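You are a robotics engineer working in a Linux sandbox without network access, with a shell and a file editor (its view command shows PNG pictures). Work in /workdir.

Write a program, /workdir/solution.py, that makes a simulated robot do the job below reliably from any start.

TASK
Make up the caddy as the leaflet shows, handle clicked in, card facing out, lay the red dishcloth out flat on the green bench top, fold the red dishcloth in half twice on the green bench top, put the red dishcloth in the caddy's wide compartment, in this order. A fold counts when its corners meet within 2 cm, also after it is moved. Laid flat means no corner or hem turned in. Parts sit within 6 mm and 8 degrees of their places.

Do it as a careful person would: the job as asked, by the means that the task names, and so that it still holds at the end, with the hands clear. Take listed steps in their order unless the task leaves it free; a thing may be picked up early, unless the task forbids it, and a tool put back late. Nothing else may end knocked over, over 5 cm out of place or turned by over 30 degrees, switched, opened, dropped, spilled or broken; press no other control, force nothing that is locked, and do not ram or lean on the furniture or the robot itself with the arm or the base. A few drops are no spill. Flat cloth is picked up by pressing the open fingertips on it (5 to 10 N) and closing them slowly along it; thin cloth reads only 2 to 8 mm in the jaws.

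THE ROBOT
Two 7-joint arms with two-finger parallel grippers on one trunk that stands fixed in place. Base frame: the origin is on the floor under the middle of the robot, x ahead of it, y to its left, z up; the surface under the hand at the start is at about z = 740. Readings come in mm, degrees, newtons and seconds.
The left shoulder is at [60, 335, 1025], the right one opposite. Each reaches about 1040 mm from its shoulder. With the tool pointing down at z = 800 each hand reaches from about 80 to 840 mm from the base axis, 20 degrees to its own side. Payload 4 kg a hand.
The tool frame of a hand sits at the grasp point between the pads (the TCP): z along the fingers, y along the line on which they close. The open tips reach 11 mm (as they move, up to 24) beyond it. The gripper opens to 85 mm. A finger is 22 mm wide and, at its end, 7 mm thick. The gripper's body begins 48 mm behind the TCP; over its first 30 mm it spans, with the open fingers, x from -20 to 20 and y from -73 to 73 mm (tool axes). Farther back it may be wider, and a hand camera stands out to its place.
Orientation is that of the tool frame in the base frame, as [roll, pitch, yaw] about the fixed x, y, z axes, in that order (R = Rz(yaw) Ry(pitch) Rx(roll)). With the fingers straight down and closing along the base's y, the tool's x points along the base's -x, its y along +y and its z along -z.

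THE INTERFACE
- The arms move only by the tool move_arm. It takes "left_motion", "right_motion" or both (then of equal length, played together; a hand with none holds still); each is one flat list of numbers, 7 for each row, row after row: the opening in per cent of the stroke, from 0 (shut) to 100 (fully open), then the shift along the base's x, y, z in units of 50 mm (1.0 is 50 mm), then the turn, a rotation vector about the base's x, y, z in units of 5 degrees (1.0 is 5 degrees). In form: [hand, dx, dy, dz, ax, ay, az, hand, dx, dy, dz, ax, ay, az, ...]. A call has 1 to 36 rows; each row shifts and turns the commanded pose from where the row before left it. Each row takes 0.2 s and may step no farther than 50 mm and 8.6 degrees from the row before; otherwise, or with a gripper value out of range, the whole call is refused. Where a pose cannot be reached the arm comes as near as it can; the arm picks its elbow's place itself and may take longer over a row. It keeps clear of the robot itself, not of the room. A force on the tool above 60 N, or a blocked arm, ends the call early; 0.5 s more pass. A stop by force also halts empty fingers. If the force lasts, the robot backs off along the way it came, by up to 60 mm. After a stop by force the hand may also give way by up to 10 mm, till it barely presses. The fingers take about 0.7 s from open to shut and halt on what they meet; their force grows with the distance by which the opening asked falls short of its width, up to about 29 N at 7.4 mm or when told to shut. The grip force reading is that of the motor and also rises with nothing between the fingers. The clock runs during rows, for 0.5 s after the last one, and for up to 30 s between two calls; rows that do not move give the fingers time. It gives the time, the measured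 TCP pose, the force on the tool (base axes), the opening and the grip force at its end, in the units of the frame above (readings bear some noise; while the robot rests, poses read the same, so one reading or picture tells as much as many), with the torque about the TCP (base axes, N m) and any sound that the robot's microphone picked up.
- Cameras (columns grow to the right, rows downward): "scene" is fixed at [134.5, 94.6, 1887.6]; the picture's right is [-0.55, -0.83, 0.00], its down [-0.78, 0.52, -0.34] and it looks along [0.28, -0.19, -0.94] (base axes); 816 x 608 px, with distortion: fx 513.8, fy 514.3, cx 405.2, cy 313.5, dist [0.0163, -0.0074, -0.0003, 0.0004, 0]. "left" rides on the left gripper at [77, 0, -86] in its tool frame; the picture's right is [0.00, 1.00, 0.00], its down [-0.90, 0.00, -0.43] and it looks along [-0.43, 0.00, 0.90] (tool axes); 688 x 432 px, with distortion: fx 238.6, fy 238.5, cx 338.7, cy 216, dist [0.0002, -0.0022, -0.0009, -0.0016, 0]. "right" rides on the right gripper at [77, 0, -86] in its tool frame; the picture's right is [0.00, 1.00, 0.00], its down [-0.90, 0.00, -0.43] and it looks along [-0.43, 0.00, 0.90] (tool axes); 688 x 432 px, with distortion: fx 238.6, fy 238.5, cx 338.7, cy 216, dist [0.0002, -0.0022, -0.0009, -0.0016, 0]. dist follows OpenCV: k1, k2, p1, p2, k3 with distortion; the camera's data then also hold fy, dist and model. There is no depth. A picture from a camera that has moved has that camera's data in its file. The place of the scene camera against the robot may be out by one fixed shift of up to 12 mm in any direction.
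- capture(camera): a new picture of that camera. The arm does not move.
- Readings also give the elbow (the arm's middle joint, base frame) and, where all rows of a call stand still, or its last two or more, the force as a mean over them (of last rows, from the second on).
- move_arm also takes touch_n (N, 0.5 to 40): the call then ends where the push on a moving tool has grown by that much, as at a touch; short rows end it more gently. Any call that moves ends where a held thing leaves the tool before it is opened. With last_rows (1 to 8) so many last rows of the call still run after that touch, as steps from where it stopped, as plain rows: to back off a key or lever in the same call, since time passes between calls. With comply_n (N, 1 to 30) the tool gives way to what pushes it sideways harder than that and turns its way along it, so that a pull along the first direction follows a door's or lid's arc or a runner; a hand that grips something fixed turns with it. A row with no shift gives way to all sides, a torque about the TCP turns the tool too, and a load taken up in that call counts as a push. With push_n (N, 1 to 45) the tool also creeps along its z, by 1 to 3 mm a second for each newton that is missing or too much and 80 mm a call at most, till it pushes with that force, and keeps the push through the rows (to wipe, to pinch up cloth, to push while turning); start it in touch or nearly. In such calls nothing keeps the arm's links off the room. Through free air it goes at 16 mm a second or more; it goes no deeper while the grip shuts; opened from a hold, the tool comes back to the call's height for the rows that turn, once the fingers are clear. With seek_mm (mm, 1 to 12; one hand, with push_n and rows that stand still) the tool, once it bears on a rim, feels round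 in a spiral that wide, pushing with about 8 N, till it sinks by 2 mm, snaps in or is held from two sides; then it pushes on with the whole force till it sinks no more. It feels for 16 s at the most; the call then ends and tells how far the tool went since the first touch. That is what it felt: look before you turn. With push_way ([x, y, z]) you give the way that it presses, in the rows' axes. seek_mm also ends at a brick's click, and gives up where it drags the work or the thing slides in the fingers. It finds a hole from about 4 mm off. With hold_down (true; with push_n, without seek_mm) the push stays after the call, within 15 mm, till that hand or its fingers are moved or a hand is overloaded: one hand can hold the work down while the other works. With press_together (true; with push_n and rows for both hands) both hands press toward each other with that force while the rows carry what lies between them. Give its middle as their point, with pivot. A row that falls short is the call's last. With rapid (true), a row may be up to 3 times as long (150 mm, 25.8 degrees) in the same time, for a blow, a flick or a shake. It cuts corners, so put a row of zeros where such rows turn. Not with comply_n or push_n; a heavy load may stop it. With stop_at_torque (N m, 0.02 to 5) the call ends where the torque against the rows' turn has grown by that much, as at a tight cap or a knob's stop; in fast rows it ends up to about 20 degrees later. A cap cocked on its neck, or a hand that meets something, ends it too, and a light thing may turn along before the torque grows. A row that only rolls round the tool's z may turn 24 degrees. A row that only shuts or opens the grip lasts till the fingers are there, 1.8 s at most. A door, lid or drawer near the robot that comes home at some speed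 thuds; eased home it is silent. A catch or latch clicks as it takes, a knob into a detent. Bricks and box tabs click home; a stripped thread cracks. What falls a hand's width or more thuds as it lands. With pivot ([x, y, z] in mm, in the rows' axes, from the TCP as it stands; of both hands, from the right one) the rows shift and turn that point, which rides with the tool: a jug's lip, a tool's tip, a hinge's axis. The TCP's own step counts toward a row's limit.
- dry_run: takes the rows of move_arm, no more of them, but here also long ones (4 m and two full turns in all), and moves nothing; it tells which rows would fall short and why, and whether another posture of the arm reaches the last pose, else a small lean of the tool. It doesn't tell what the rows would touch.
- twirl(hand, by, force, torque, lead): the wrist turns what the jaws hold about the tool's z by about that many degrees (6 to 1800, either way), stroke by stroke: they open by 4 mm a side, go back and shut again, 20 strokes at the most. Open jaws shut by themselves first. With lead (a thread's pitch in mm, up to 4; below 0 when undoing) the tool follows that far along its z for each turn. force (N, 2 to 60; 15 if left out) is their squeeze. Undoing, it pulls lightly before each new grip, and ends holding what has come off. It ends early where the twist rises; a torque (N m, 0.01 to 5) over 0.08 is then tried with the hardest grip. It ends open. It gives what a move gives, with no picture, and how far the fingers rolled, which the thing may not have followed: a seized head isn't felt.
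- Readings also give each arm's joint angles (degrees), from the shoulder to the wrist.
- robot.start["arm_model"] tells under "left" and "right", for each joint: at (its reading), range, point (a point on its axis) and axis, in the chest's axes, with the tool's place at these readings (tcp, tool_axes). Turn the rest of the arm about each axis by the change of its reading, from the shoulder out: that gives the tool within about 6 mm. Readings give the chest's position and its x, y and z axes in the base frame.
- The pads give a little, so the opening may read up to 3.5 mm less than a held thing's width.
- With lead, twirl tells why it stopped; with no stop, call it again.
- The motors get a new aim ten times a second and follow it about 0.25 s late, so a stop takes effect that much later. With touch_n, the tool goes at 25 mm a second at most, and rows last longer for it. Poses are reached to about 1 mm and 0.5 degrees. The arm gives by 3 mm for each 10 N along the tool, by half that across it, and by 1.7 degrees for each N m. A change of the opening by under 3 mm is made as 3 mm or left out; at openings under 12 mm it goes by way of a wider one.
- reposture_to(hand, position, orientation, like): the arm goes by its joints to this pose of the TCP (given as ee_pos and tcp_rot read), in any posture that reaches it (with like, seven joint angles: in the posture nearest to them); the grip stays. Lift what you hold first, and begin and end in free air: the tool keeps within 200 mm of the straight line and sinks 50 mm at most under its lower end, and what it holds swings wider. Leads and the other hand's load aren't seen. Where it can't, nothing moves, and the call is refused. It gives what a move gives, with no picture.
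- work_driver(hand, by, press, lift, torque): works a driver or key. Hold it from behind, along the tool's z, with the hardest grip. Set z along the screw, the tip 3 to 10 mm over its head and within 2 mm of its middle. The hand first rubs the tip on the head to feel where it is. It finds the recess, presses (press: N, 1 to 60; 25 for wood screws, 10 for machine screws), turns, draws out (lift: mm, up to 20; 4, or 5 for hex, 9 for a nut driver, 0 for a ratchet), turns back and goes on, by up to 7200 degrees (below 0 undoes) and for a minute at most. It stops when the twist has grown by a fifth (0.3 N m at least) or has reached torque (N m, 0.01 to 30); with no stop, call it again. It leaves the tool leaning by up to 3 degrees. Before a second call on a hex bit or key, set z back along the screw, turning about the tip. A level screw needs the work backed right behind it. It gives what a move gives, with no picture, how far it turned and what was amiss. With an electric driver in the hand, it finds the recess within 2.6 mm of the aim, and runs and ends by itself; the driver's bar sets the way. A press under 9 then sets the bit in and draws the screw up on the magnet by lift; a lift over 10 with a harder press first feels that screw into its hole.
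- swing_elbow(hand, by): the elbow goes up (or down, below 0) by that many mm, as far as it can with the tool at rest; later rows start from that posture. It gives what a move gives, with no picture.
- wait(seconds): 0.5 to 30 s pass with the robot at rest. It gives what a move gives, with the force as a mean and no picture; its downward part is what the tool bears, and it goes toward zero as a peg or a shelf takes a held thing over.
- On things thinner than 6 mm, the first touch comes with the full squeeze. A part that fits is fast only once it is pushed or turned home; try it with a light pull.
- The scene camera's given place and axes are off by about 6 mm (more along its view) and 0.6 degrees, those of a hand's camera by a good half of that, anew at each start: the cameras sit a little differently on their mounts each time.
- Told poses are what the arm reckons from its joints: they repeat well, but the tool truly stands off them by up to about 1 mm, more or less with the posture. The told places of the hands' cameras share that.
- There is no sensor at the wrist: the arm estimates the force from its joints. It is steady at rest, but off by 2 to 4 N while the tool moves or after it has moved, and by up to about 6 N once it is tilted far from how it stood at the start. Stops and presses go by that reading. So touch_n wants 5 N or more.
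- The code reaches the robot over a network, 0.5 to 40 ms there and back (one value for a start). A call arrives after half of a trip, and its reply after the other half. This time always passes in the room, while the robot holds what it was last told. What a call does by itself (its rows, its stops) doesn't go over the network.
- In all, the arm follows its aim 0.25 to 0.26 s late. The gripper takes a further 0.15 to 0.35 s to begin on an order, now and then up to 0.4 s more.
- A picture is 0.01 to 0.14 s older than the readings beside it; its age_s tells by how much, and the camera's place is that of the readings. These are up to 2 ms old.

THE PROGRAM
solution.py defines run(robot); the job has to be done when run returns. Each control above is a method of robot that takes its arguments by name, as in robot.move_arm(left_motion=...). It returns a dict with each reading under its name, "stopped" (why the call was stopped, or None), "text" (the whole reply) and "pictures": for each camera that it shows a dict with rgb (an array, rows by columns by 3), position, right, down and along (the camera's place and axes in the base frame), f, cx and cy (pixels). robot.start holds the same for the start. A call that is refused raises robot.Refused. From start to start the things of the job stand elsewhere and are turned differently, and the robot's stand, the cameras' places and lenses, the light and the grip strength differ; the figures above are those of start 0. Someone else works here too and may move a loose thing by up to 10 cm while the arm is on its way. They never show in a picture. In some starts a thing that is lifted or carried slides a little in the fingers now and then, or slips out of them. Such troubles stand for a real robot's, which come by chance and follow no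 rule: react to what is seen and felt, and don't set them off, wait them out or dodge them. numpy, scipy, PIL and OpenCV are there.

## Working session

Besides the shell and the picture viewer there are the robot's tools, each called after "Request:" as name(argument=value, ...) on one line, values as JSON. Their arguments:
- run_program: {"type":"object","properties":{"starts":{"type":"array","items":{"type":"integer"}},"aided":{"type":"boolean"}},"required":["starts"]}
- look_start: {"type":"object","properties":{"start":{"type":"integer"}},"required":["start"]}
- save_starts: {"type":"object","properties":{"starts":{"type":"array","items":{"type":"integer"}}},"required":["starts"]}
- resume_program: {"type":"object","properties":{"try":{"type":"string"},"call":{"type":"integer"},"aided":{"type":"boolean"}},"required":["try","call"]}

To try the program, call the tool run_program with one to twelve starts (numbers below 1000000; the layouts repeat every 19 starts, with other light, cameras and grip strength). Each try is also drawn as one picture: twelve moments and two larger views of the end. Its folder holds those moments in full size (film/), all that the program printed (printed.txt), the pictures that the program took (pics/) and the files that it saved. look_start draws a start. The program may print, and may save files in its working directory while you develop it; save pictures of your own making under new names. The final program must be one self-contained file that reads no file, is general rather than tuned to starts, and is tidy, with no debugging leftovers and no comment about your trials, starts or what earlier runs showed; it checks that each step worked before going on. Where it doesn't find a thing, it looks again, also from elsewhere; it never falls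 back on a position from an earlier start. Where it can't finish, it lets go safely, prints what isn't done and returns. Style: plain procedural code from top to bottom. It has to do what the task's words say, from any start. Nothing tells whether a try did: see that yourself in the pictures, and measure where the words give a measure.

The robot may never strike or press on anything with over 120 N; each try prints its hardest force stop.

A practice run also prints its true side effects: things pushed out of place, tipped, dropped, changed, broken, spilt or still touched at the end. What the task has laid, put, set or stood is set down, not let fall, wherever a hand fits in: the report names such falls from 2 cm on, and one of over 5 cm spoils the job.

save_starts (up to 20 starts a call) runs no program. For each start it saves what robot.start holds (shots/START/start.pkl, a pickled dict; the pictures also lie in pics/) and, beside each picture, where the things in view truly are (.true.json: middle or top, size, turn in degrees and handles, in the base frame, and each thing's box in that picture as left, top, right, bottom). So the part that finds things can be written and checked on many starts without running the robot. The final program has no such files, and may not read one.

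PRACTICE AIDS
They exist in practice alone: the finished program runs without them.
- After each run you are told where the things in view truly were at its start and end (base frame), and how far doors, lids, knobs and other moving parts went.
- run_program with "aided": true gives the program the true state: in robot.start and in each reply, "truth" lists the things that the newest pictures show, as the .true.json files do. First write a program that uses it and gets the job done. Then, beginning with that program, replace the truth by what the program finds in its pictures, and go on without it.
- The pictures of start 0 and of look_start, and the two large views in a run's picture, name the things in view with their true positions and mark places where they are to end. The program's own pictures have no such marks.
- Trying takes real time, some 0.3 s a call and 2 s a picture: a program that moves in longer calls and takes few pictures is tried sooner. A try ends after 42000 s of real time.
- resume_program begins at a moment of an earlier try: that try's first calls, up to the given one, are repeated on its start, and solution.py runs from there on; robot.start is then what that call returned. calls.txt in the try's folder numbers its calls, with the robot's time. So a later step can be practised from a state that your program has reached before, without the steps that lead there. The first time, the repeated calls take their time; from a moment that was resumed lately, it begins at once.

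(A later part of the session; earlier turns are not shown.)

```bash
cd /workdir; cat src/c_camera.py src/d_see_parts.py
```

```text
# ---------------------------------------------------------------- cameras

def take(camera):
    """A new picture, with the camera's place and axes corrected for how it sits on its mount."""
    picture = dict(state["robot"].capture(camera=camera)["pictures"][camera])
    picture["position"] = np.asarray(picture["position"], float)
    picture["axes"] = np.stack([picture[k] for k in ("right", "down", "along")], 1)
    picture["free rows"] = FINGER_ROW - 35 * (camera in state["holds"])
    picture["calibrated"] = state["mount"][camera].any()
    return remounted(picture, state["mount"][camera])


def remounted(picture, mount):
    """The picture with its camera shifted and turned in its own axes."""
    axes = picture["axes"]
    return {**picture, "position": picture["position"] + axes @ mount[:3], "axes": axes @ turn_matrix(mount[3:])}


def project(picture, points):
    """Pixels of points in the base frame; what lies behind the camera falls far outside."""
    local = (np.asarray(points, float) - picture["position"]) @ picture["axes"]
    depth = np.maximum(local[..., 2], 1e-3)
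    x, y = np.clip(local[..., 0] / depth, -3, 3), np.clip(local[..., 1] / depth, -3, 3)
    k1, k2, p1, p2, k3 = picture["dist"]
    r2 = np.minimum(x * x + y * y, 4.0)
    gain = 1 + r2 * (k1 + r2 * (k2 + r2 * k3))
    u = picture["cx"] + picture["f"] * (x * gain + 2 * p1 * x * y + p2 * (r2 + 2 * x * x))
    v = picture["cy"] + picture["fy"] * (y * gain + p1 * (r2 + 2 * y * y) + 2 * p2 * x * y)
    return np.stack([u, v], -1)


def plan_view(picture, image, middle, half, z, step=1.0, unseen=0.0):
    """An image laid onto a level plane; rows run along y and columns along x."""
    ticks = np.arange(-half, half + step / 2, step)
    x, y = np.meshgrid(middle[0] + ticks, middle[1] + ticks)
    uv = project(picture, np.stack([x, y, np.full_like(x, z)], -1)).astype(np.float32)
    return cv2.remap(image, uv[..., 0], uv[..., 1], cv2.INTER_LINEAR, borderValue=unseen)


def view_pose(hand, target, z, yaw):
    """The pose at a height from which a point shows amid the part of the picture that the fingers leave free."""
    p = pose(target, z, nearest_yaw(hand, target, yaw, 360))
    for _ in range(6):
        p = within_reach(hand, pose(p, z, p[3]))
        camera, sight = p[:3] + tool_axes(p) @ CAMERA_IN_TOOL, tool_axes(p) @ SIGHT_IN_TOOL
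        p[:2] += (target - camera - sight * (target[2] - camera[2]) / sight[2])[:2]
    return p


def look(hand, target, z, yaw):
    go_to(hand, view_pose(hand, np.asarray(target, float), z, yaw))
    return take(hand)


# ---------------------------------------------------------------- seeing rigid things

def on(place, xy):
    """A point or points of a thing's own frame on the bench; a place is x, y and yaw."""
    xy = np.asarray(xy, float)
    return place[:2] + xy[..., :1] * heading(place[2]) + xy[..., 1:2] * heading(place[2] + 90)


def edge(start, end, outward, drop, spacing=7.0):
    """Samples of a straight edge: point, tangent, outward way, and the height of the side below it."""
    start, end = np.array(start, float), np.array(end, float)
    count = max(2, int(np.linalg.norm(end - start) / spacing))
    return [[*point, *unit(end - start), *outward, drop] for point in np.linspace(start, end, count)]


def box(half_x, half_y, z, drop, corner=3.0):
    ends = [edge((s * half_x, corner - half_y, z), (s * half_x, half_y - corner, z), (s, 0, 0), drop, min(7, half_y / 3))
            for s in (-1, 1)]
    sides = [edge((corner - half_x, s * half_y, z), (half_x - corner, s * half_y, z), (0, s, 0), drop) for s in (-1, 1)]
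    return sum(ends + sides, [])


def ring(x, y, z, radius, drop, outward=1):
    ways = [heading(angle) for angle in range(0, 360, 15)]
    return [[x + radius * w[0], y + radius * w[1], z, *left_of(w), 0, *(outward * w), 0, drop] for w in ways]


def outline_of(name):
    """A thing's edges over its foot, the colour that sets it off, and the contrast to be expected."""
    if name == "caddy":
        edges = [e for e in box(154.3, 104.5, 40, 40, 14) if not (abs(e[0] - 50) < 42 and e[7] > 0)]
        edges += edge((18, 135.2, 36), (82, 135.2, 36), (0, 1, 0), 36, 4)
        for s in (-1, 1):
            edges += edge((50 + s * 36, 114, 36), (50 + s * 36, 131, 36), (s, 0, 0), 36, 4)
        return np.array([e for e in edges if e[0] > -48 or "insert" not in state]), "teal", 0.25
    if name == "insert":
        edges = box(40, 98, 30, 30) + sum((ring(HOLE_X, y, 30, r, 2, -1) for y, r in HOLES.values()), [])
        return np.array(edges), "white", 0.4
    if name == "handle":
        edges = edge((-3, -52, 130), (-3, 52, 130), (0, 0, 1), 0)
        for s in (-1, 1):
            edges += edge((0, s * 91.5, 40), (0, s * 91.5, 80), (0, s, 0), 0, 4)
            edges += edge((-3, s * 60.3, 94), (-3, s * 60.3, 122), (0, s, 0), 0, 4)
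            edges += edge((-3, s * 66, 85), (-3, s * 86, 85), (0, 0, 1), 0)
        return np.array(edges), "teal", 0.3
    if name == "card":
        ends = [edge((x, 0, 38), (x, 0, 50), (np.sign(x), 0, 0), 0, 3) for x in (-45, 45)]
        return np.array(sum(ends, []) + edge((-42, 0, 55), (42, 0, 55), (0, 0, 1), 0)), "pale", 0.2
    edges, colour, contrast = {"brush": (ring(0, 0, 45, 21.5, 3), "wood", 0.1),
                               "tub": (ring(0, 0, 99, 23.5, 20), "white", 0.4),
                               "bottle": (ring(0, 0, 128, 12.3, 10), "white", 0.5),
                               "pad": (box(31, 10, 49, 20), "green", 0.25)}[name]
    return np.array(edges), colour, contrast


def colour_map(picture, colour):
    """How much each pixel has of a colour, measured against the brightness round it."""
    rgb = cv2.GaussianBlur(picture["rgb"].astype(np.float32), (0, 0), 0.7)
    return rgb @ np.float32(COLOURS[colour]) / (cv2.GaussianBlur(rgb.mean(2), (0, 0), 8) + 10)


def placed(edges, place, foot):
    """The points, tangents and outward ways of edges in the base frame."""
    turn = turn_matrix([0, 0, place[2]])
    return edges[:, :3] @ turn.T + [place[0], place[1], foot], edges[:, 3:6] @ turn.T, edges[:, 6:9] @ turn.T


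def search(picture, name, foot, near, radius, turn):
    """The place, within a radius and a turn of another, at which a thing's outline shows best."""
    edges, colour, contrast = outline_of(name)
    image = colour_map(picture, colour)[:picture["free rows"] + 10]
    size = np.linalg.norm(edges[:, :2], axis=1).max()
    step = 4.0 if size > 150 else 1.5
    margin, count = int(size / step) + 4, 2 * int(radius / step) + 1
    half = (margin + count // 2) * step
    plans, best = {}, (-1.0, near)

    def window(point):
        z = round(point[2])
        if z not in plans:
            plans[z] = plan_view(picture, image, near, half, z, step, np.nan)
        j, i = margin + np.round(point[:2] / step).astype(int)
        return plans[z][i:i + count, j:j + count]

    for yaw in near[2] + np.linspace(-turn, turn, 2 * int(np.radians(turn) * size / step / 2) + 1):
        points, _, outward = placed(edges[::1 + len(edges) // 80], [0, 0, yaw], foot)
        steps = [window(p - 1.6 * step * w) - window(p + 1.6 * step * w) for p, w in zip(points, outward)]
        score = np.nan_to_num(np.clip(np.array(steps) / contrast, -1, 1)).mean(0)
        i, j = np.unravel_index(score.argmax(), score.shape)
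        if score[i, j] > best[0]:
            best = score[i, j], np.array([*(near[:2] + step * (np.array([j, i]) - count // 2)), yaw])
    return best[1]


def find_edges(picture, image, edges, place, foot, reach, contrast):
    """For the edges that the camera sees free: which they are, their normals, and the pixels where they lie."""
    points, tangent, outward = placed(edges, place, foot)
    pixels = project(picture, points)
    normal = (project(picture, points + tangent) - pixels)[:, ::-1] * [1, -1]
    normal *= np.sign(np.sum(normal * (project(picture, points + outward) - pixels), 1))[:, None]
    normal /= np.linalg.norm(normal, axis=1)[:, None] + 1e-9
    to_camera = picture["position"] - points
    free = edges[:, 9] * np.sum(to_camera * outward, 1) < 0.6 * to_camera[:, 2]
    free &= (np.abs(pixels[:, 0] - picture["cx"]) < 330) & (pixels[:, 1] > 5) & (pixels[:, 1] < picture["free rows"])
    ticks = np.arange(-reach - 1, reach + 1.1, 0.25)
    lines = (pixels[:, None] + ticks[:, None] * normal[:, None]).astype(np.float32)
    profile = cv2.remap(image, lines[..., 0], lines[..., 1], cv2.INTER_CUBIC)
    fall, ticks = profile[:, :-8] - profile[:, 8:], ticks[4:-4]
    peak = fall.argmax(1)
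    weights = np.clip(fall - 0.7 * fall.max(1)[:, None], 1e-9, None) * (np.abs(ticks - ticks[peak, None]) < 2)
    seen = free & (fall.max(1) > 0.3 * contrast) & (peak > 0) & (peak < len(ticks) - 1)
    offset = weights @ ticks / weights.sum(1)
    return seen, normal[seen], (pixels + offset[:, None] * normal)[seen], free


def fit(pictures, name, foot, place, calibrate=False):
    """Fits a thing's outline to pictures: its place, the share of agreeing edges on its worst axis, and the camera's mount."""
    edges, colour, contrast = outline_of(name)
    images = [colour_map(picture, colour) for picture in pictures]
    leeway = np.array([200, 200, 50, 1.0] + ([3, 3, 3, 0.2, 0.2, 0.2] if calibrate else []))
    change = np.zeros(len(leeway))

    def views(change):
        return [remounted(picture, change[4:]) if calibrate else picture for picture in pictures]

    def misses(change):
        points = placed(edges, place + change[:3], foot)[0]
        return np.concatenate([np.sum((project(view, points[seen]) - pixels) * normal, 1) + change[3]
                               for view, (seen, normal, pixels, _) in zip(views(change), found)])

    for reach in (9, 6, 3, 2) if calibrate else (5, 3, 2):
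        found = [find_edges(view, image, edges, place + change[:3], foot, reach, contrast)
                 for view, image in zip(views(change), images)]
        change = least_squares(lambda c: np.append(misses(c), c / leeway), change, loss="soft_l1", f_scale=0.3).x
    facing = np.abs(edges[:, 6:9])
    agreeing = (np.abs(misses(change)) < 1) @ np.concatenate([facing[f[0]] for f in found])
    due = np.maximum(sum(f[3] @ facing for f in found), facing.sum(0) / 4)
    return place + change[:3], min(agreeing[due > 0] / due[due > 0]), change[4:]


def spot(picture, name, foot, near, radius, turn):
    """A thing's place in a picture, or None where it does not show well; of two likely places, the nearer counts."""
    turn = 0 if name in HOLES else turn
    fits = [fit([picture], name, foot, search(picture, name, foot, near, *leeway), not picture["calibrated"])
            for leeway in ((15, min(turn, 6)), (radius, turn))]
    place, share, _ = max(fits, key=lambda found: found[1] - np.linalg.norm((found[0] - near)[:2]) / 1000)
    print("spot", name, place, "%.2f" % share, ERR(name, place))  #D
    if name in HOLES:
        place[2] = near[2]
    return place if share > 0.55 else None


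def caddy_unmoved():
    """Whether those edges of the caddy that the left hand has in view are where they were."""
    edges, colour, contrast = outline_of("caddy")
    picture = take("left")
    seen, _, _, free = find_edges(picture, colour_map(picture, colour), edges, state["caddy"], BENCH_Z, 3, contrast)
    print("unmoved", seen.sum(), free.sum())  #D
    return seen.sum() > 0.4 * free.sum() + 2


def locate(hand, name, foot, near):
    """Finds a thing from above, with a held part kept high; where it does not show, from higher up and other sides."""
    aim, turn, z = VIEWS[name]
    z = max(z, here(hand)[2]) if hand in state["holds"] else z
    height = foot + outline_of(name)[0][:, 2].mean()
    views = [(0, 0, 100, 15), (0, 90, 170, 60), (-45, 60, 170, 90), (45, 60, 170, 90)]
    for _ in range(6):
        swing, rise, radius, leeway = views[0]
        picture = look(hand, [*on(near, aim), height], z + rise, near[2] + turn + swing)
        place = spot(picture, name, foot, near, radius, leeway)
        if place is None:
            views = views[1:] + views[:1]
        elif rise or np.linalg.norm((place - near)[:2]) > 25:
            near, views = place, sorted(views, key=lambda view: view[1])
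        else:
            return place
    raise Trouble(f"the {name} is not to be seen")


def calibrate(hand, caddy):
    """Finds how a hand's camera sits on its mount, and the caddy's place, from five views of its rim."""
    views = [((0, 100), 960, 180), ((0, -60), 1000, 180), ((0, -10), 930, 90), ((0, 60), 960, 10), ((50, 90), 910, 110)]
    for _ in range(3):
        pictures = [look(hand, [*(caddy[:2] + shift), BENCH_Z + 40], z, 180 + SIDE_OF[hand] * (yaw - 180))
                    for shift, z, yaw in views]
        place, share, mount = fit(pictures, "caddy", BENCH_Z, caddy, calibrate=True)
        print("calibrate", hand, place, "%.2f" % share, mount, ERR("caddy", place))  #D
        if share > 0.7:
            state["mount"][hand] = mount
            return place
        caddy = locate(hand, "caddy", BENCH_Z, caddy)
    raise Trouble("the caddy is not to be seen")


def bench_corner(picture):
    """The bench top's front right corner, a finger's breadth inside of where its green begins."""
    def first_rise(slope):
        return np.flatnonzero(slope > 0.4 * slope.max())[0] + 15

    red, green, blue = np.moveaxis(picture["rgb"].astype(np.float32) + 20, 2, 0)
    middle, half = np.array([400, -400]), 400
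    plan = plan_view(picture, np.log(green * green / (red * blue)), middle, half, BENCH_Z)
    along_y, along_x = np.gradient(cv2.GaussianBlur(np.clip(plan, 0, 0.25), (0, 0), 4))
    front = 170 + first_rise(np.median(along_x[400:750, 170:450], 0))
    return middle - half + [front, 100 + first_rise(np.median(along_y[100:500, front + 20:front + 250], 1))]
```

```bash
cd /workdir; cat src/e_assembly.py
```

```text
# ---------------------------------------------------------------- moving the caddy

def survey(hand, name, foot, near, turn):
    """Finds a large thing from high above its side of the bench; gives its place and the picture."""
    for shift in ((0, 0), (50, 0), (-40, 80), (0, -100)):
        picture = look(hand, [*(near[:2] + shift), BENCH_Z], 1080, 180)
        place = spot(picture, name, foot, near, 220, turn)
        if place is not None:
            return place, picture
    raise Trouble(f"the {name} is not to be seen")


def slide_caddy(path, hold):
    """Slides the caddy over the bench top with the right hand, from the first place of a path to its last."""
    point, z, wide = hold
    steps = [p for a, b in zip(path, path[1:]) for p in np.linspace(a, b, 2 + int(abs(b[2] - a[2]) / 10))]
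    turn = min(range(-810, 811, 180),
               key=lambda t: max(abs(p[2] + t - easy_yaw("right", on(p, point))) for p in steps))
    poses = [pose(on(p, point), z + 2, p[2] + turn) for p in steps]
    set_opening("right", min(85, wide + 25))
    go_to("right", shifted(poses[0], dz=42), 950)
    move("right", shifted(poses[0], dz=-2), touch_n=10)
    grip("right", 0)
    print("caddy grip", width("right"), here("right") - poses[0])  #D
    if abs(width("right") - wide) < 4:
        move("right", *poses, speed=120, turn=30)
        move("right", shifted(poses[-1], dz=-2))
    grip("right", min(85, wide + 25))
    move("right", shifted(here("right"), dz=50))
    travel("right", at_height(here("right"), 950))


def bring_caddy(goal, hold, turn_at=None):
    """Brings the caddy to a place, turning it clear of the cloth, and checks that it stands there."""
    for _ in range(4):
        caddy = state["caddy"] = locate("right", "caddy", BENCH_Z, state["caddy"])
        goal = np.append(goal[:2], caddy[2] + wrap(goal[2] - caddy[2] + 10) - 10)
        if np.linalg.norm((goal - caddy)[:2]) < 15 and abs(goal[2] - caddy[2]) < 4:
            caddy[2] = wrap(caddy[2])
            return
        turning = turn_at is not None and abs(goal[2] - caddy[2]) > 10
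        detour = [np.append(turn_at, caddy[2]), np.append(turn_at, goal[2])] if turning else []
        slide_caddy([caddy, *detour, goal], hold)
        state["caddy"] = goal
    raise Trouble("the caddy could not be moved")


def heap_edge(picture):
    """How far to the right the cloth reaches."""
    cloth = see_cloth(picture, [state["front"] + 230, 30])
    if cloth is None:
        raise Trouble("the dishcloth is not to be seen")
    print("heap", cloth["outline"].min(0), cloth["outline"].max(0))  #D
    state["cloth"] = cloth["middle"]
    return cloth["outline"][:, 1].min()


def set_caddy_beside_cloth(edge, yaw, hold):
    """Stands the caddy at a yaw just clear of the cloth, where the left arm reaches it; gives the cloth's edge."""
    front = state["front"]
    for _ in range(3):
        turn_at = [front + 155, min(state["caddy"][1] - 40, edge - 215)]
        bring_caddy(np.array([front + 150, edge - 180, yaw]), hold, turn_at)
        edge = heap_edge(look("right", [front + 220, edge - 130, BENCH_Z], 1080, 180))
        if edge - state["caddy"][1] > 160:
            rest("right")
            return edge
    raise Trouble("the dishcloth does not come clear of the caddy")


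# ---------------------------------------------------------------- making up the caddy

def hold_pose(name, place, foot, lean):
    """The left hand's pose when it holds a part that stands at a place."""
    part = PARTS[name]
    xy = on(place, part["tips"])
    yaw = nearest_yaw("left", xy, place[2] + part["turn"], 360, easy_yaw("left", xy))
    p = pose(xy, foot + part["tips"][2], yaw, -lean * heading(yaw))
    p[:3] -= TIP * tool_axes(p)[:, 2]
    return p


def look_at_seat(name):
    """Finds anew what takes a part: the insert for the round things, the caddy for the rest."""
    base = "insert" if name in HOLES else "caddy"
    state[base] = locate("left", base, CADDY_Z if name in HOLES else BENCH_Z, state[base])


def home_of(name):
    """A part's place in the caddy and the height of its foot."""
    base, home = state["insert" if name in HOLES else "caddy"], PARTS[name]["home"]
    return np.append(on(base, home), base[2]), CADDY_Z + home[2]


def lean_for(name, place):
    """The lean of the grip that suits the arm both where the part stands and over its place in the caddy."""
    def strain(lean):
        near = stretch_of("left", hold_pose(name, place, TRAY_Z, lean))
        far = stretch_of("left", shifted(hold_pose(name, *home_of(name), lean), dz=60))
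        return abs(lean - PARTS[name]["lean"]) + 5 * max(0, 252 - near) + max(0, far - 688)
    return min(range(-30, 36), key=strain)


def carry_height(name):
    return CLEAR_Z + PARTS[name]["tips"][2] + TIP


def let_go_of(name):
    grip("left", PARTS[name]["width"] + 14)
    move("left", shifted(here("left"), dz=35), speed=80)
    travel("left", at_height(here("left"), 940))


def pick_up(name, p):
    """Grips a part and lifts it clear; tells whether it is in the jaws."""
    wide = PARTS[name]["width"]
    set_opening("left", min(85, wide + 22))
    go_to("left", shifted(p, dz=35))
    move("left", p, touch_n=8)
    grip("left", 0)
    print("grip", name, width("left"), here("left") - p)  #D
    if abs(width("left") - wide) > 4 or width("left") < 0.3 or here("left")[2] > p[2] + 6:
        grip("left", min(85, wide + 22))
        travel("left", at_height(here("left"), 940))
        return False
    state["holds"]["left"] = wide / 3
    move("left", shifted(p, dz=35), speed=60)
    travel("left", at_height(p, carry_height(name)))
    return True


def carry_to_seat(name, lean):
    """Carries a held part over its seat, keeping well in from the bench's edge; gives the pose in which it sits."""
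    start, end = here("left"), at_height(hold_pose(name, *home_of(name), lean), carry_height(name))
    stations = [start + share * (end - start) for share in (0.2, 0.8)]
    travel("left", *[shifted(p, max(0, state["front"] + 130 - p[0]) * AHEAD) for p in stations], end)
    if not caddy_unmoved():
        state["caddy"] = locate("left", "caddy", BENCH_Z, state["caddy"])
        if name in HOLES:
            look_at_seat(name)
    return hold_pose(name, *home_of(name), lean)


def lower_into_seat(name, p):
    """Lowers a held part into its seat, feeling round for it where it meets the rim; tells whether it went in."""
    depth = PARTS[name]["depth"]
    go_to("left", shifted(p, dz=depth + 25), carry_height(name))
    if name in HOLES:
        shifts = [d * heading(p[3] + angle) for d, angle in ((0, 0), (2, 0), (2, 180), (2, 90), (2, 270), (4, 0), (4, 180))]
    else:
        way = heading(p[3] + (0 if name in ("insert", "pad") else 90))
        shifts = [d * way for d in ((0, 2) if name == "insert" else (0, 1.5, -1.5, 3, -3))]
    for shift in shifts:
        aim = shifted(p, shift)
        move("left", shifted(aim, dz=depth + 12), speed=60)
        move("left", shifted(aim, dz=-3), speed=15, touch_n=6)
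        print("seat", name, here("left") - p, force("left"), TRUE(name))  #D
        if here("left")[2] < p[2] + depth - 12:
            return True
        move("left", at_height(here("left"), p[2] + depth + 12), speed=60)
    return False


def click_in():
    """Pushes the handle down, harder each time, until its catches are heard to take."""
    for _ in range(4):
        if not state["clicked"]:
            move("left", shifted(here("left"), dz=-10), speed=10, touch_n=12)
            print("push", here("left"), force("left"), state["clicked"])  #D
    return state["clicked"]


def set_back(name, p):
    go_to("left", shifted(p, dz=45), carry_height(name))
    move("left", shifted(p, dz=-2), speed=20, touch_n=6)
    let_go_of(name)


def fell_into_seat(name, lean):
    """Whether a part that has left the fingers was already so deep in its seat that it can only have gone home."""
    offset = here("left") - hold_pose(name, *home_of(name), lean)
    return name != "handle" and np.linalg.norm(offset[:2]) < 6 and offset[2] < PARTS[name]["depth"] - 10


def install(name):
    """Takes a part from the tray to its place; one that slips or will not go in is found and gripped anew."""
    print("=====", name)  #D
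    x, y, turn = PARTS[name]["tray"]
    place = np.append(on(state["tray"], (x, y)), state["tray"][2] + turn)
    for _ in range(6):
        look_at_seat(name)
        place = locate("left", name, TRAY_Z, place)
        lean = lean_for(name, place)
        source = hold_pose(name, place, TRAY_Z, lean)
        state.update(clicked=False, taken=(name, source))
        try:
            if not pick_up(name, source):
                continue
            if not lower_into_seat(name, carry_to_seat(name, lean)) or (name == "handle" and not click_in()):
                set_back(name, source)
                continue
        except Slipped:
            print("SLIPPED", here("left"), TRUE(name))  #D
            if not fell_into_seat(name, lean):
                place += (here("left") - source)[[0, 1, 3]]
                grip("left", PARTS[name]["width"] + 14)
                continue
        let_go_of(name)
        print("home", name, "lean", lean, TRUE(name))  #D
        if name != "insert":
            return
        home, foot = home_of(name)
        place = state["insert"] = locate("left", name, foot, home)
        if np.linalg.norm((place - home)[:2]) < 6:
            return
    raise Trouble(f"the {name} does not go into its place")


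def survey_bench():
    """Finds the tray, the caddy, the bench's edges and the cloth; gives how far to the right the cloth reaches."""
    for hand in HANDS:
        ready_arm(hand)
    state["tray"], _ = survey("left", "insert", TRAY_Z, np.array([470.0, 380.0, 0.0]), 40)
    caddy, picture = survey("right", "caddy", BENCH_Z, np.array([480.0, -230.0, 0.0]), 180)
    state["caddy"] = calibrate("right", caddy)
    picture = remounted(picture, state["mount"]["right"])
    state["front"], state["right end"] = bench_corner(picture)
    print("bench", state["front"], state["right end"])  #D
    return heap_edge(picture)


def park_caddy():
    """Stands the caddy at the right end of the bench and notes the room that is then free for the cloth."""
    rest("left")
    bring_caddy(np.array([state["front"] + 165, max(state["right end"] + 130, -460), 0]), BY_POCKET)
    state["tray edge"] = on(state["tray"], [(95, -110), (-195, -110)])[:, 1].min()
    state["middle"] = np.array([state["front"] + 180, (state["tray edge"] + state["caddy"][1] + 135) / 2])


def make_up_caddy():
    edge = set_caddy_beside_cloth(survey_bench(), -90, BY_CHANNEL)
    state["caddy"] = calibrate("left", state["caddy"])
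    for name in PARTS:
        if name == "pad":
            rest("left")
            set_caddy_beside_cloth(edge, 0, BY_POCKET)
        install(name)
    park_caddy()
```

```bash
cd /workdir; cat src/f_see_cloth.py; cat dev/build.py; cat dev/e29.py; cat dev/e28.py
```

```text
# ---------------------------------------------------------------- seeing the cloth

def disc(radius):
    return cv2.getStructuringElement(cv2.MORPH_ELLIPSE, (2 * radius + 1, 2 * radius + 1))


def cloth_colours(picture):
    """Each pixel's redness against the bench, and whether it belongs to the cloth."""
    rgb = cv2.GaussianBlur(picture["rgb"].astype(np.float32), (0, 0), 0.7) + 4
    redness = np.log(rgb[..., 0] / rgb[..., 1])
    blueness = np.log(rgb[..., 2] / rgb[..., 1])
    bench = (redness < -0.03) & (redness > -0.4) & (rgb[..., 1] > 60)
    bench_red, bench_blue = (np.median(c[bench]) if bench.any() else 0.0 for c in (redness, blueness))
    redness, blueness = redness - bench_red, blueness - bench_blue
    red = (redness > 0.6) & (blueness > -0.2 * redness + 0.02) & (rgb[..., 0] > 50)
    red = cv2.morphologyEx(red.astype(np.uint8), cv2.MORPH_OPEN, disc(1))
    pale = (redness > 0.18) & (blueness > -0.06 - 0.3 * redness) & (rgb[..., 0] > 60)
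    mask = (red > 0) | (pale & (cv2.dilate(red, disc(14)) > 0))
    return redness, mask.astype(np.float32)


def see_cloth(picture, middle, z=BENCH_Z + 2, half=320):
    """The cloth from above: its outline, its whole red checks and those of its own corners that lie clear."""
    redness, mask = (plan_view(picture, image, middle, half, z) for image in cloth_colours(picture))
    mask = cv2.morphologyEx((mask > 0.5).astype(np.uint8), cv2.MORPH_CLOSE, disc(6))
    found = cv2.findContours(cv2.morphologyEx(mask, cv2.MORPH_OPEN, disc(1)), cv2.RETR_EXTERNAL, cv2.CHAIN_APPROX_NONE)[0]
    if not found or max(map(cv2.contourArea, found)) < 2500:
        return None
    contour = max(found, key=cv2.contourArea)
    mask = cv2.fillPoly(np.zeros_like(mask), [contour], 1)
    origin = np.asarray(middle[:2], float) - half
    cloth = {"outline": contour[::-1, 0] + origin, "mask": mask, "redness": redness, "origin": origin,
             "area": float(mask.sum()), "middle": np.argwhere(mask).mean(0)[::-1] + origin}
    red = (redness > np.mean(np.percentile(redness[mask > 0], [15, 70]))) & (mask > 0)
    red = cv2.morphologyEx(red.astype(np.uint8), cv2.MORPH_OPEN, disc(2))
    quads = [quad_of(c[:, 0] + origin) for c in cv2.findContours(red, cv2.RETR_EXTERNAL, cv2.CHAIN_APPROX_NONE)[0]]
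    cloth["checks"] = [quad for quad in quads if quad is not None]
    corners = [corner for quad in cloth["checks"] for corner in own_corners(cloth, quad)]
    cloth["corners"] = sorted((c for c in corners if c["flaw"] < 13 and in_view(picture, c["tip"] - 10 * c["inward"])),
                              key=lambda corner: corner["flaw"])
    cloth["whole"] = in_view(picture, cloth["outline"])
    cloth["all corners"] = corners  #D
    return cloth


def in_view(picture, points):
    points = np.atleast_2d(points)
    column, line = project(picture, np.column_stack([points, np.full(len(points), BENCH_Z)])).T
    return bool(np.all((np.abs(column - picture["cx"]) < 325) & (line > 4) & (line < picture["free rows"] + 4)))


def fit_line(points):
    middle = points.mean(0)
    return middle, np.linalg.svd(points - middle, full_matrices=False)[2][0]


def crossing(line, other_line):
    (a, way_a), (b, way_b) = line, other_line
    return a + way_a * np.linalg.lstsq(np.stack([way_a, -way_b], 1), b - a, rcond=None)[0][0]


def quad_of(points):
    """The four corners of a red patch, anticlockwise, if it is a whole check."""
    middle, size, turn = cv2.minAreaRect(points.astype(np.float32))
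    if min(size) < 0.7 * CHECK or max(size) > 1.35 * CHECK:
        return None
    bearing = np.degrees(np.arctan2(*(points - middle).T[::-1]))
    sides = [points[np.abs(wrap(bearing - turn - 90 * k)) < 33] for k in range(4)]
    if min(map(len, sides)) < 5:
        return None
    lines = [fit_line(side) for side in sides]
    quad = np.array([crossing(lines[k - 1], lines[k]) for k in range(4)])
    stray = [abs(cv2.pointPolygonTest(quad.astype(np.float32), tuple(p), True)) for p in points[::4]]
    return quad if np.mean(stray) < 1.3 else None


def read_at(cloth, name, points):
    """The values of one of the cloth's maps at places on the bench."""
    at = np.clip(np.round(points - cloth["origin"]).astype(int), 0, len(cloth[name]) - 1)
    return cloth[name][at[..., 1], at[..., 0]]


def own_corners(cloth, quad):
    """The corners of a check at which the cloth ends on two sides, just as the weave's pattern does."""
    beyond = np.arange(0.5, 24)
    ends = []
    for k in range(4):
        a, b = quad[k - 1], quad[k]
        outward = unit(a + b - quad[k - 2] - quad[k - 3])
        cover = read_at(cloth, "mask", np.linspace(a, b, 12)[1:-1, None] + beyond[:, None] * outward)
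        ends.append(min(((cover != (beyond < hem + 1)).sum(1).mean(), hem) for hem in (1.0, STRIPE)))
    corners = []
    for k in range(4):
        (miss_a, hem_a), (miss_b, hem_b) = ends[k], ends[(k + 1) % 4]
        edges = [quad[k - 1] - quad[k], quad[(k + 1) % 4] - quad[k]]
        ways = [unit(edge) for edge in edges]
        flaw = miss_a + miss_b + 12 * abs(ways[0] @ ways[1]) + sum(abs(np.linalg.norm(e) - CHECK) for e in edges) / 2
        if max(miss_a, miss_b) < 5:
            corners.append({"tip": quad[k] - hem_b * ways[0] - hem_a * ways[1], "ways": ways, "flaw": flaw,
                            "inward": unit(ways[0] + ways[1]), "pale": [hem_a == STRIPE, hem_b == STRIPE]})
    return corners


def tip_of(cloth, way=None):
    """The outline's outermost point, along a way if one is given, and the way from it into the cloth."""
    offsets = cloth["outline"] - cloth["middle"]
    tip = cloth["outline"][np.argmax(np.linalg.norm(offsets, axis=1) if way is None else offsets @ way)]
    points = np.argwhere(cloth["mask"])[:, ::-1] + cloth["origin"] - tip
    return {"tip": tip, "inward": unit(points[np.linalg.norm(points, axis=1) < 70].mean(0))}


def free_hem(cloth, corner):
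    """Of the two hems at a corner the one that lies free farther: that length, its way, and the way into the cloth."""
    hems = []
    for way, into in (corner["ways"], corner["ways"][::-1]):
        line = corner["tip"] + np.arange(20, 140)[:, None] * way
        free = read_at(cloth, "mask", line + 8 * into) > read_at(cloth, "mask", line - 8 * into)
        hems.append((20 + np.argmin(np.append(free, False)), way, into))
    return max(hems, key=lambda hem: hem[0])


def border_of(cloth):
    """The outline at every millimetre: its points, their ways along, and how well these agree with the weave."""
    points = gaussian_filter(cloth["outline"], (2, 0), mode="wrap")
    travelled = np.cumsum(np.linalg.norm(points - np.roll(points, 1, 0), axis=1))
    points = np.stack([np.interp(np.arange(travelled[-1]), travelled, axis) for axis in points.T], 1)
    ways = np.array([unit(step) for step in np.roll(points, -14, 0) - np.roll(points, 14, 0)])
    along_y, along_x = np.gradient(cv2.GaussianBlur(cloth["redness"], (0, 0), 1.5))
    slope = (along_x + 1j * along_y) * cv2.erode(cloth["mask"], disc(6))
    cloth["weave"] = gaussian_filter(slope ** 4 / (np.abs(slope) ** 2 + 1e-9), 12) / (gaussian_filter(np.abs(slope) ** 2, 12) + 1e-9)
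    weave = read_at(cloth, "weave", points + 18 * left_of(ways.T).T)
    return points, ways, (weave / (ways @ [1, 1j]) ** 4).real


def hems_of(cloth):
    """The long, smooth pieces of the outline that run with the weave, each with a pinch near either end."""
    points, ways, agreement = border_of(cloth)
    bend = 1 - np.sum(np.roll(ways, 14, 0) * np.roll(ways, -14, 0), 1)
    bend = gaussian_filter(bend, 3, mode="wrap")
    breaks = np.flatnonzero((bend > 0.42) & (bend > np.roll(bend, 1)) & (bend >= np.roll(bend, -1)))
    hems = []
    for first, last in zip(breaks, np.roll(breaks, -1)):
        piece = (first + np.arange((last - first - 1) % len(points) + 2)) % len(points)
        gains = np.where(np.minimum(np.arange(len(piece)), np.arange(len(piece))[::-1]) < 16, 0.2, agreement[piece] - 0.05)
        total = np.cumsum(gains)
        end = np.argmax(total - np.minimum.accumulate(total))
        piece = piece[np.argmin(total[:end + 1]):end + 1]
        if not 150 < len(piece) < 1.15 * SIDE or agreement[piece].mean() < 0.25:
            continue
        pinches = [pinch_by_hem(cloth, points[piece[::sign]], sign) for sign in (1, -1)]
        if None not in pinches and np.linalg.norm(pinches[0]["place"] - pinches[1]["place"]) > 112:
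            hems.append({"pinches": pinches, "into": left_of(unit(points[piece[-1]] - points[piece[0]])),
                         "length": min(len(piece) + 8, SIDE) - sum(pinch["inset"] for pinch in pinches),
                         "worth": len(piece) * (0.6 + 0.5 * agreement[piece].mean()) + 35 * sum(p["corner"] for p in pinches)})
    return hems


def pinch_by_hem(cloth, run, sign):
    """The first place along a piece of outline where both fingers stand on the cloth and leave a flap outside."""
    for corner in cloth["corners"]:
        if np.linalg.norm(corner["tip"] - run[0]) < 22:
            into, along = sorted(corner["ways"], key=lambda way: way @ (run[60] - run[10]))
            into = unit(into + sign * left_of(unit(run[80] - run[10])))
            return {"place": corner["tip"] + 15 * along + 39 * into, "into": into, "inset": 15, "corner": True}
    for inset in range(15, 70, 3):
        along = unit(run[inset + 45] - run[max(inset - 15, 12)])
        into = sign * left_of(along)
        soles = run[inset] + np.arange(14, 68)[:, None, None] * into + np.array([-12, 0, 12])[:, None] * along
        if read_at(cloth, "mask", soles).all():
            return {"place": run[inset] + 39 * into, "into": into, "inset": inset, "corner": False}
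    return None


def place_by_corner(cloth, corner):
    """A place to pinch near a corner, and the way along which the fingers close there."""
    _, along, into = free_hem(cloth, corner) if "ways" in corner else (0, corner["inward"], np.zeros(2))
    return corner["tip"] + 39 * along + 15 * into, along


def place_on_top(cloth):
    """A place on the flat top of folded cloth, towards its near right corner, and the way of the weave there."""
    quad = min(cloth["checks"], key=np.sum)
    inward = cloth["middle"] - quad.mean(0)
    along = max((unit(side) for side in quad - np.roll(quad, 1, 0)), key=lambda way: way @ (inward + 30 * AHEAD))
    return quad.mean(0) + 22 * along, along


def place_by_tail(cloth, tip):
    """A place at the outline a hand's breadth from a tip, on the side that looks most like a hem, and the way along."""
    points, ways, agreement = border_of(cloth)
    sides = [(np.argmin(np.linalg.norm(points - tip, axis=1)) + sign * np.arange(50, 111)) % len(points) for sign in (1, -1)]
    k = max(sides, key=lambda side: agreement[side].mean() + ways[side[8]] @ ways[side[-8]])[30]
    return points[k] + 15 * left_of(ways[k]), ways[k]


def lies_flat(cloth):
    """Whether all checks show whole and all four corners lie clear, a side's length from each other."""
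    tips = np.array([corner["tip"] for corner in cloth["corners"]]).reshape(-1, 2)
    sides = [np.linalg.norm(a - b) for k, a in enumerate(tips) for b in tips[:k]]
    errors = [np.abs(np.linalg.norm(quad - np.roll(quad, 1, 0), axis=1) - CHECK).max() for quad in cloth["checks"]]
    print("flat?", np.sort(sides), len(errors), max(errors, default=0)); TC()  #D
    return len(tips) == 4 and min(sides) > SIDE - 14 and len(errors) == 36 and max(errors) < 9


def rectangle_of(cloth, towards):
    """The rectangle round the cloth: its middle, its axis nearest to a way, its length along and across that."""
    middle, size, turn = cv2.minAreaRect(cloth["outline"].astype(np.float32))
    quarters = int(round(wrap(angle_of(towards) - turn) / 90))
    return np.array(middle), heading(turn + 90 * quarters), np.roll(size, quarters)


def section(cloth, point, way):
    """The cloth along a line: the distances from the point at which it lies, and its redness there."""
    ticks = np.arange(-220, 221)
    band = point + ticks[:, None, None] * way + np.arange(-7, 8)[:, None] * left_of(way)
    inside = np.flatnonzero(read_at(cloth, "mask", band).mean(1) > 0.5)
    if len(inside) < 60:
        raise Setback("the dishcloth does not lie as expected")
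    span = slice(inside[0], inside[-1] + 1)
    return ticks[span], read_at(cloth, "redness", band).mean(1)[span]


def half_way(cloth, point, way):
    """The weave's middle on a line across the cloth; it borders the fourth stripe from the pale hem."""
    ticks, redness = section(cloth, point, way)
    sign = 1 if redness[3:9].mean() < redness[-9:-3].mean() else -1
    near = np.abs(ticks - ticks.mean() - sign * STRIPE / 2) < 22
    paleness = np.clip((redness[near].max() + redness[near].min()) / 2 - redness[near], 0, None)
    return point + way * (np.average(ticks[near], weights=paleness) - sign * STRIPE / 2)


def fold_line(cloth, way):
    """The two ends, right and left, of the line on which the cloth folds in half along a way."""
    middle, way, size = rectangle_of(cloth, way)
    right, left = (half_way(cloth, middle + side * (size[1] / 2 - 28) * left_of(way), way) for side in (-1, 1))
    ticks, _ = section(cloth, (right + left) / 2, unit(left - right))
    return [(right + left) / 2 + end * unit(left - right) for end in (ticks[0] + 1, ticks[-1] - 1)]


def jut_of(cloth):
    """How far the lower layers reach out beyond the top one at the near right corner, going by the top one's stripes."""
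    middle, way, _ = rectangle_of(cloth, AHEAD)
    ways = np.array([way, left_of(way)])
    offsets = (cloth["outline"] - middle) @ ways.T
    corner = middle + offsets[(offsets < 0).all(1)].min(0) @ ways
    ticks = np.arange(85)[:, None]
    patch = read_at(cloth, "redness", corner + ticks[:, None] * ways[0] + ticks * ways[1])
    juts = []
    for lines in (patch[:, 15:65], patch[15:65].T):
        redness = gaussian_filter(np.median(lines, 1), 3)
        stripe = 36 + redness[36:].argmin()
        pale_hem = stripe > 50 and redness[stripe - 47] < (redness[stripe] + redness[stripe - 24]) / 2
        juts.append(max(0, stripe - CHECK - STRIPE / 2 - pale_hem * STRIPE))
    print("juts", juts)  #D
    return np.hypot(*juts)
import sys, glob, re
src = ''.join(open(f).read() for f in sorted(glob.glob('/workdir/src/*.py')))
if len(sys.argv) > 1:
    src = src.replace('def run(robot):', 'def real_run(robot):') + open('/workdir/dev/devwrap.py').read() + open('/workdir/dev/common.py').read() + ''.join(open(a).read() for a in sys.argv[1:])
else:
    src = re.sub(r'(?m)^.*  #D\n', '', src).replace('except Setback as setback:', 'except Setback:')
compile(src, 'solution.py', 'exec')
open('/workdir/solution.py', 'w').write(src)
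def dev_main(robot):
    global fold_and_stow_cloth
    inner = fold_and_stow_cloth
    def fold_and_stow_cloth():
        print("STATE", {k: state[k] for k in ("front", "middle", "tray edge", "caddy", "mount", "tray", "right end")})
        print("PARTS", {n: TRUE(n) for n in PARTS})
        inner()
    real_run(robot)
    print("PARTS", {n: TRUE(n) for n in PARTS})
ROUNDS = 10
ATTEMPTS = 2
def dev_main(robot):
    restore(robot)
    fold_and_stow_cloth(); print("DONE"); TC()
ROUNDS = 5
```

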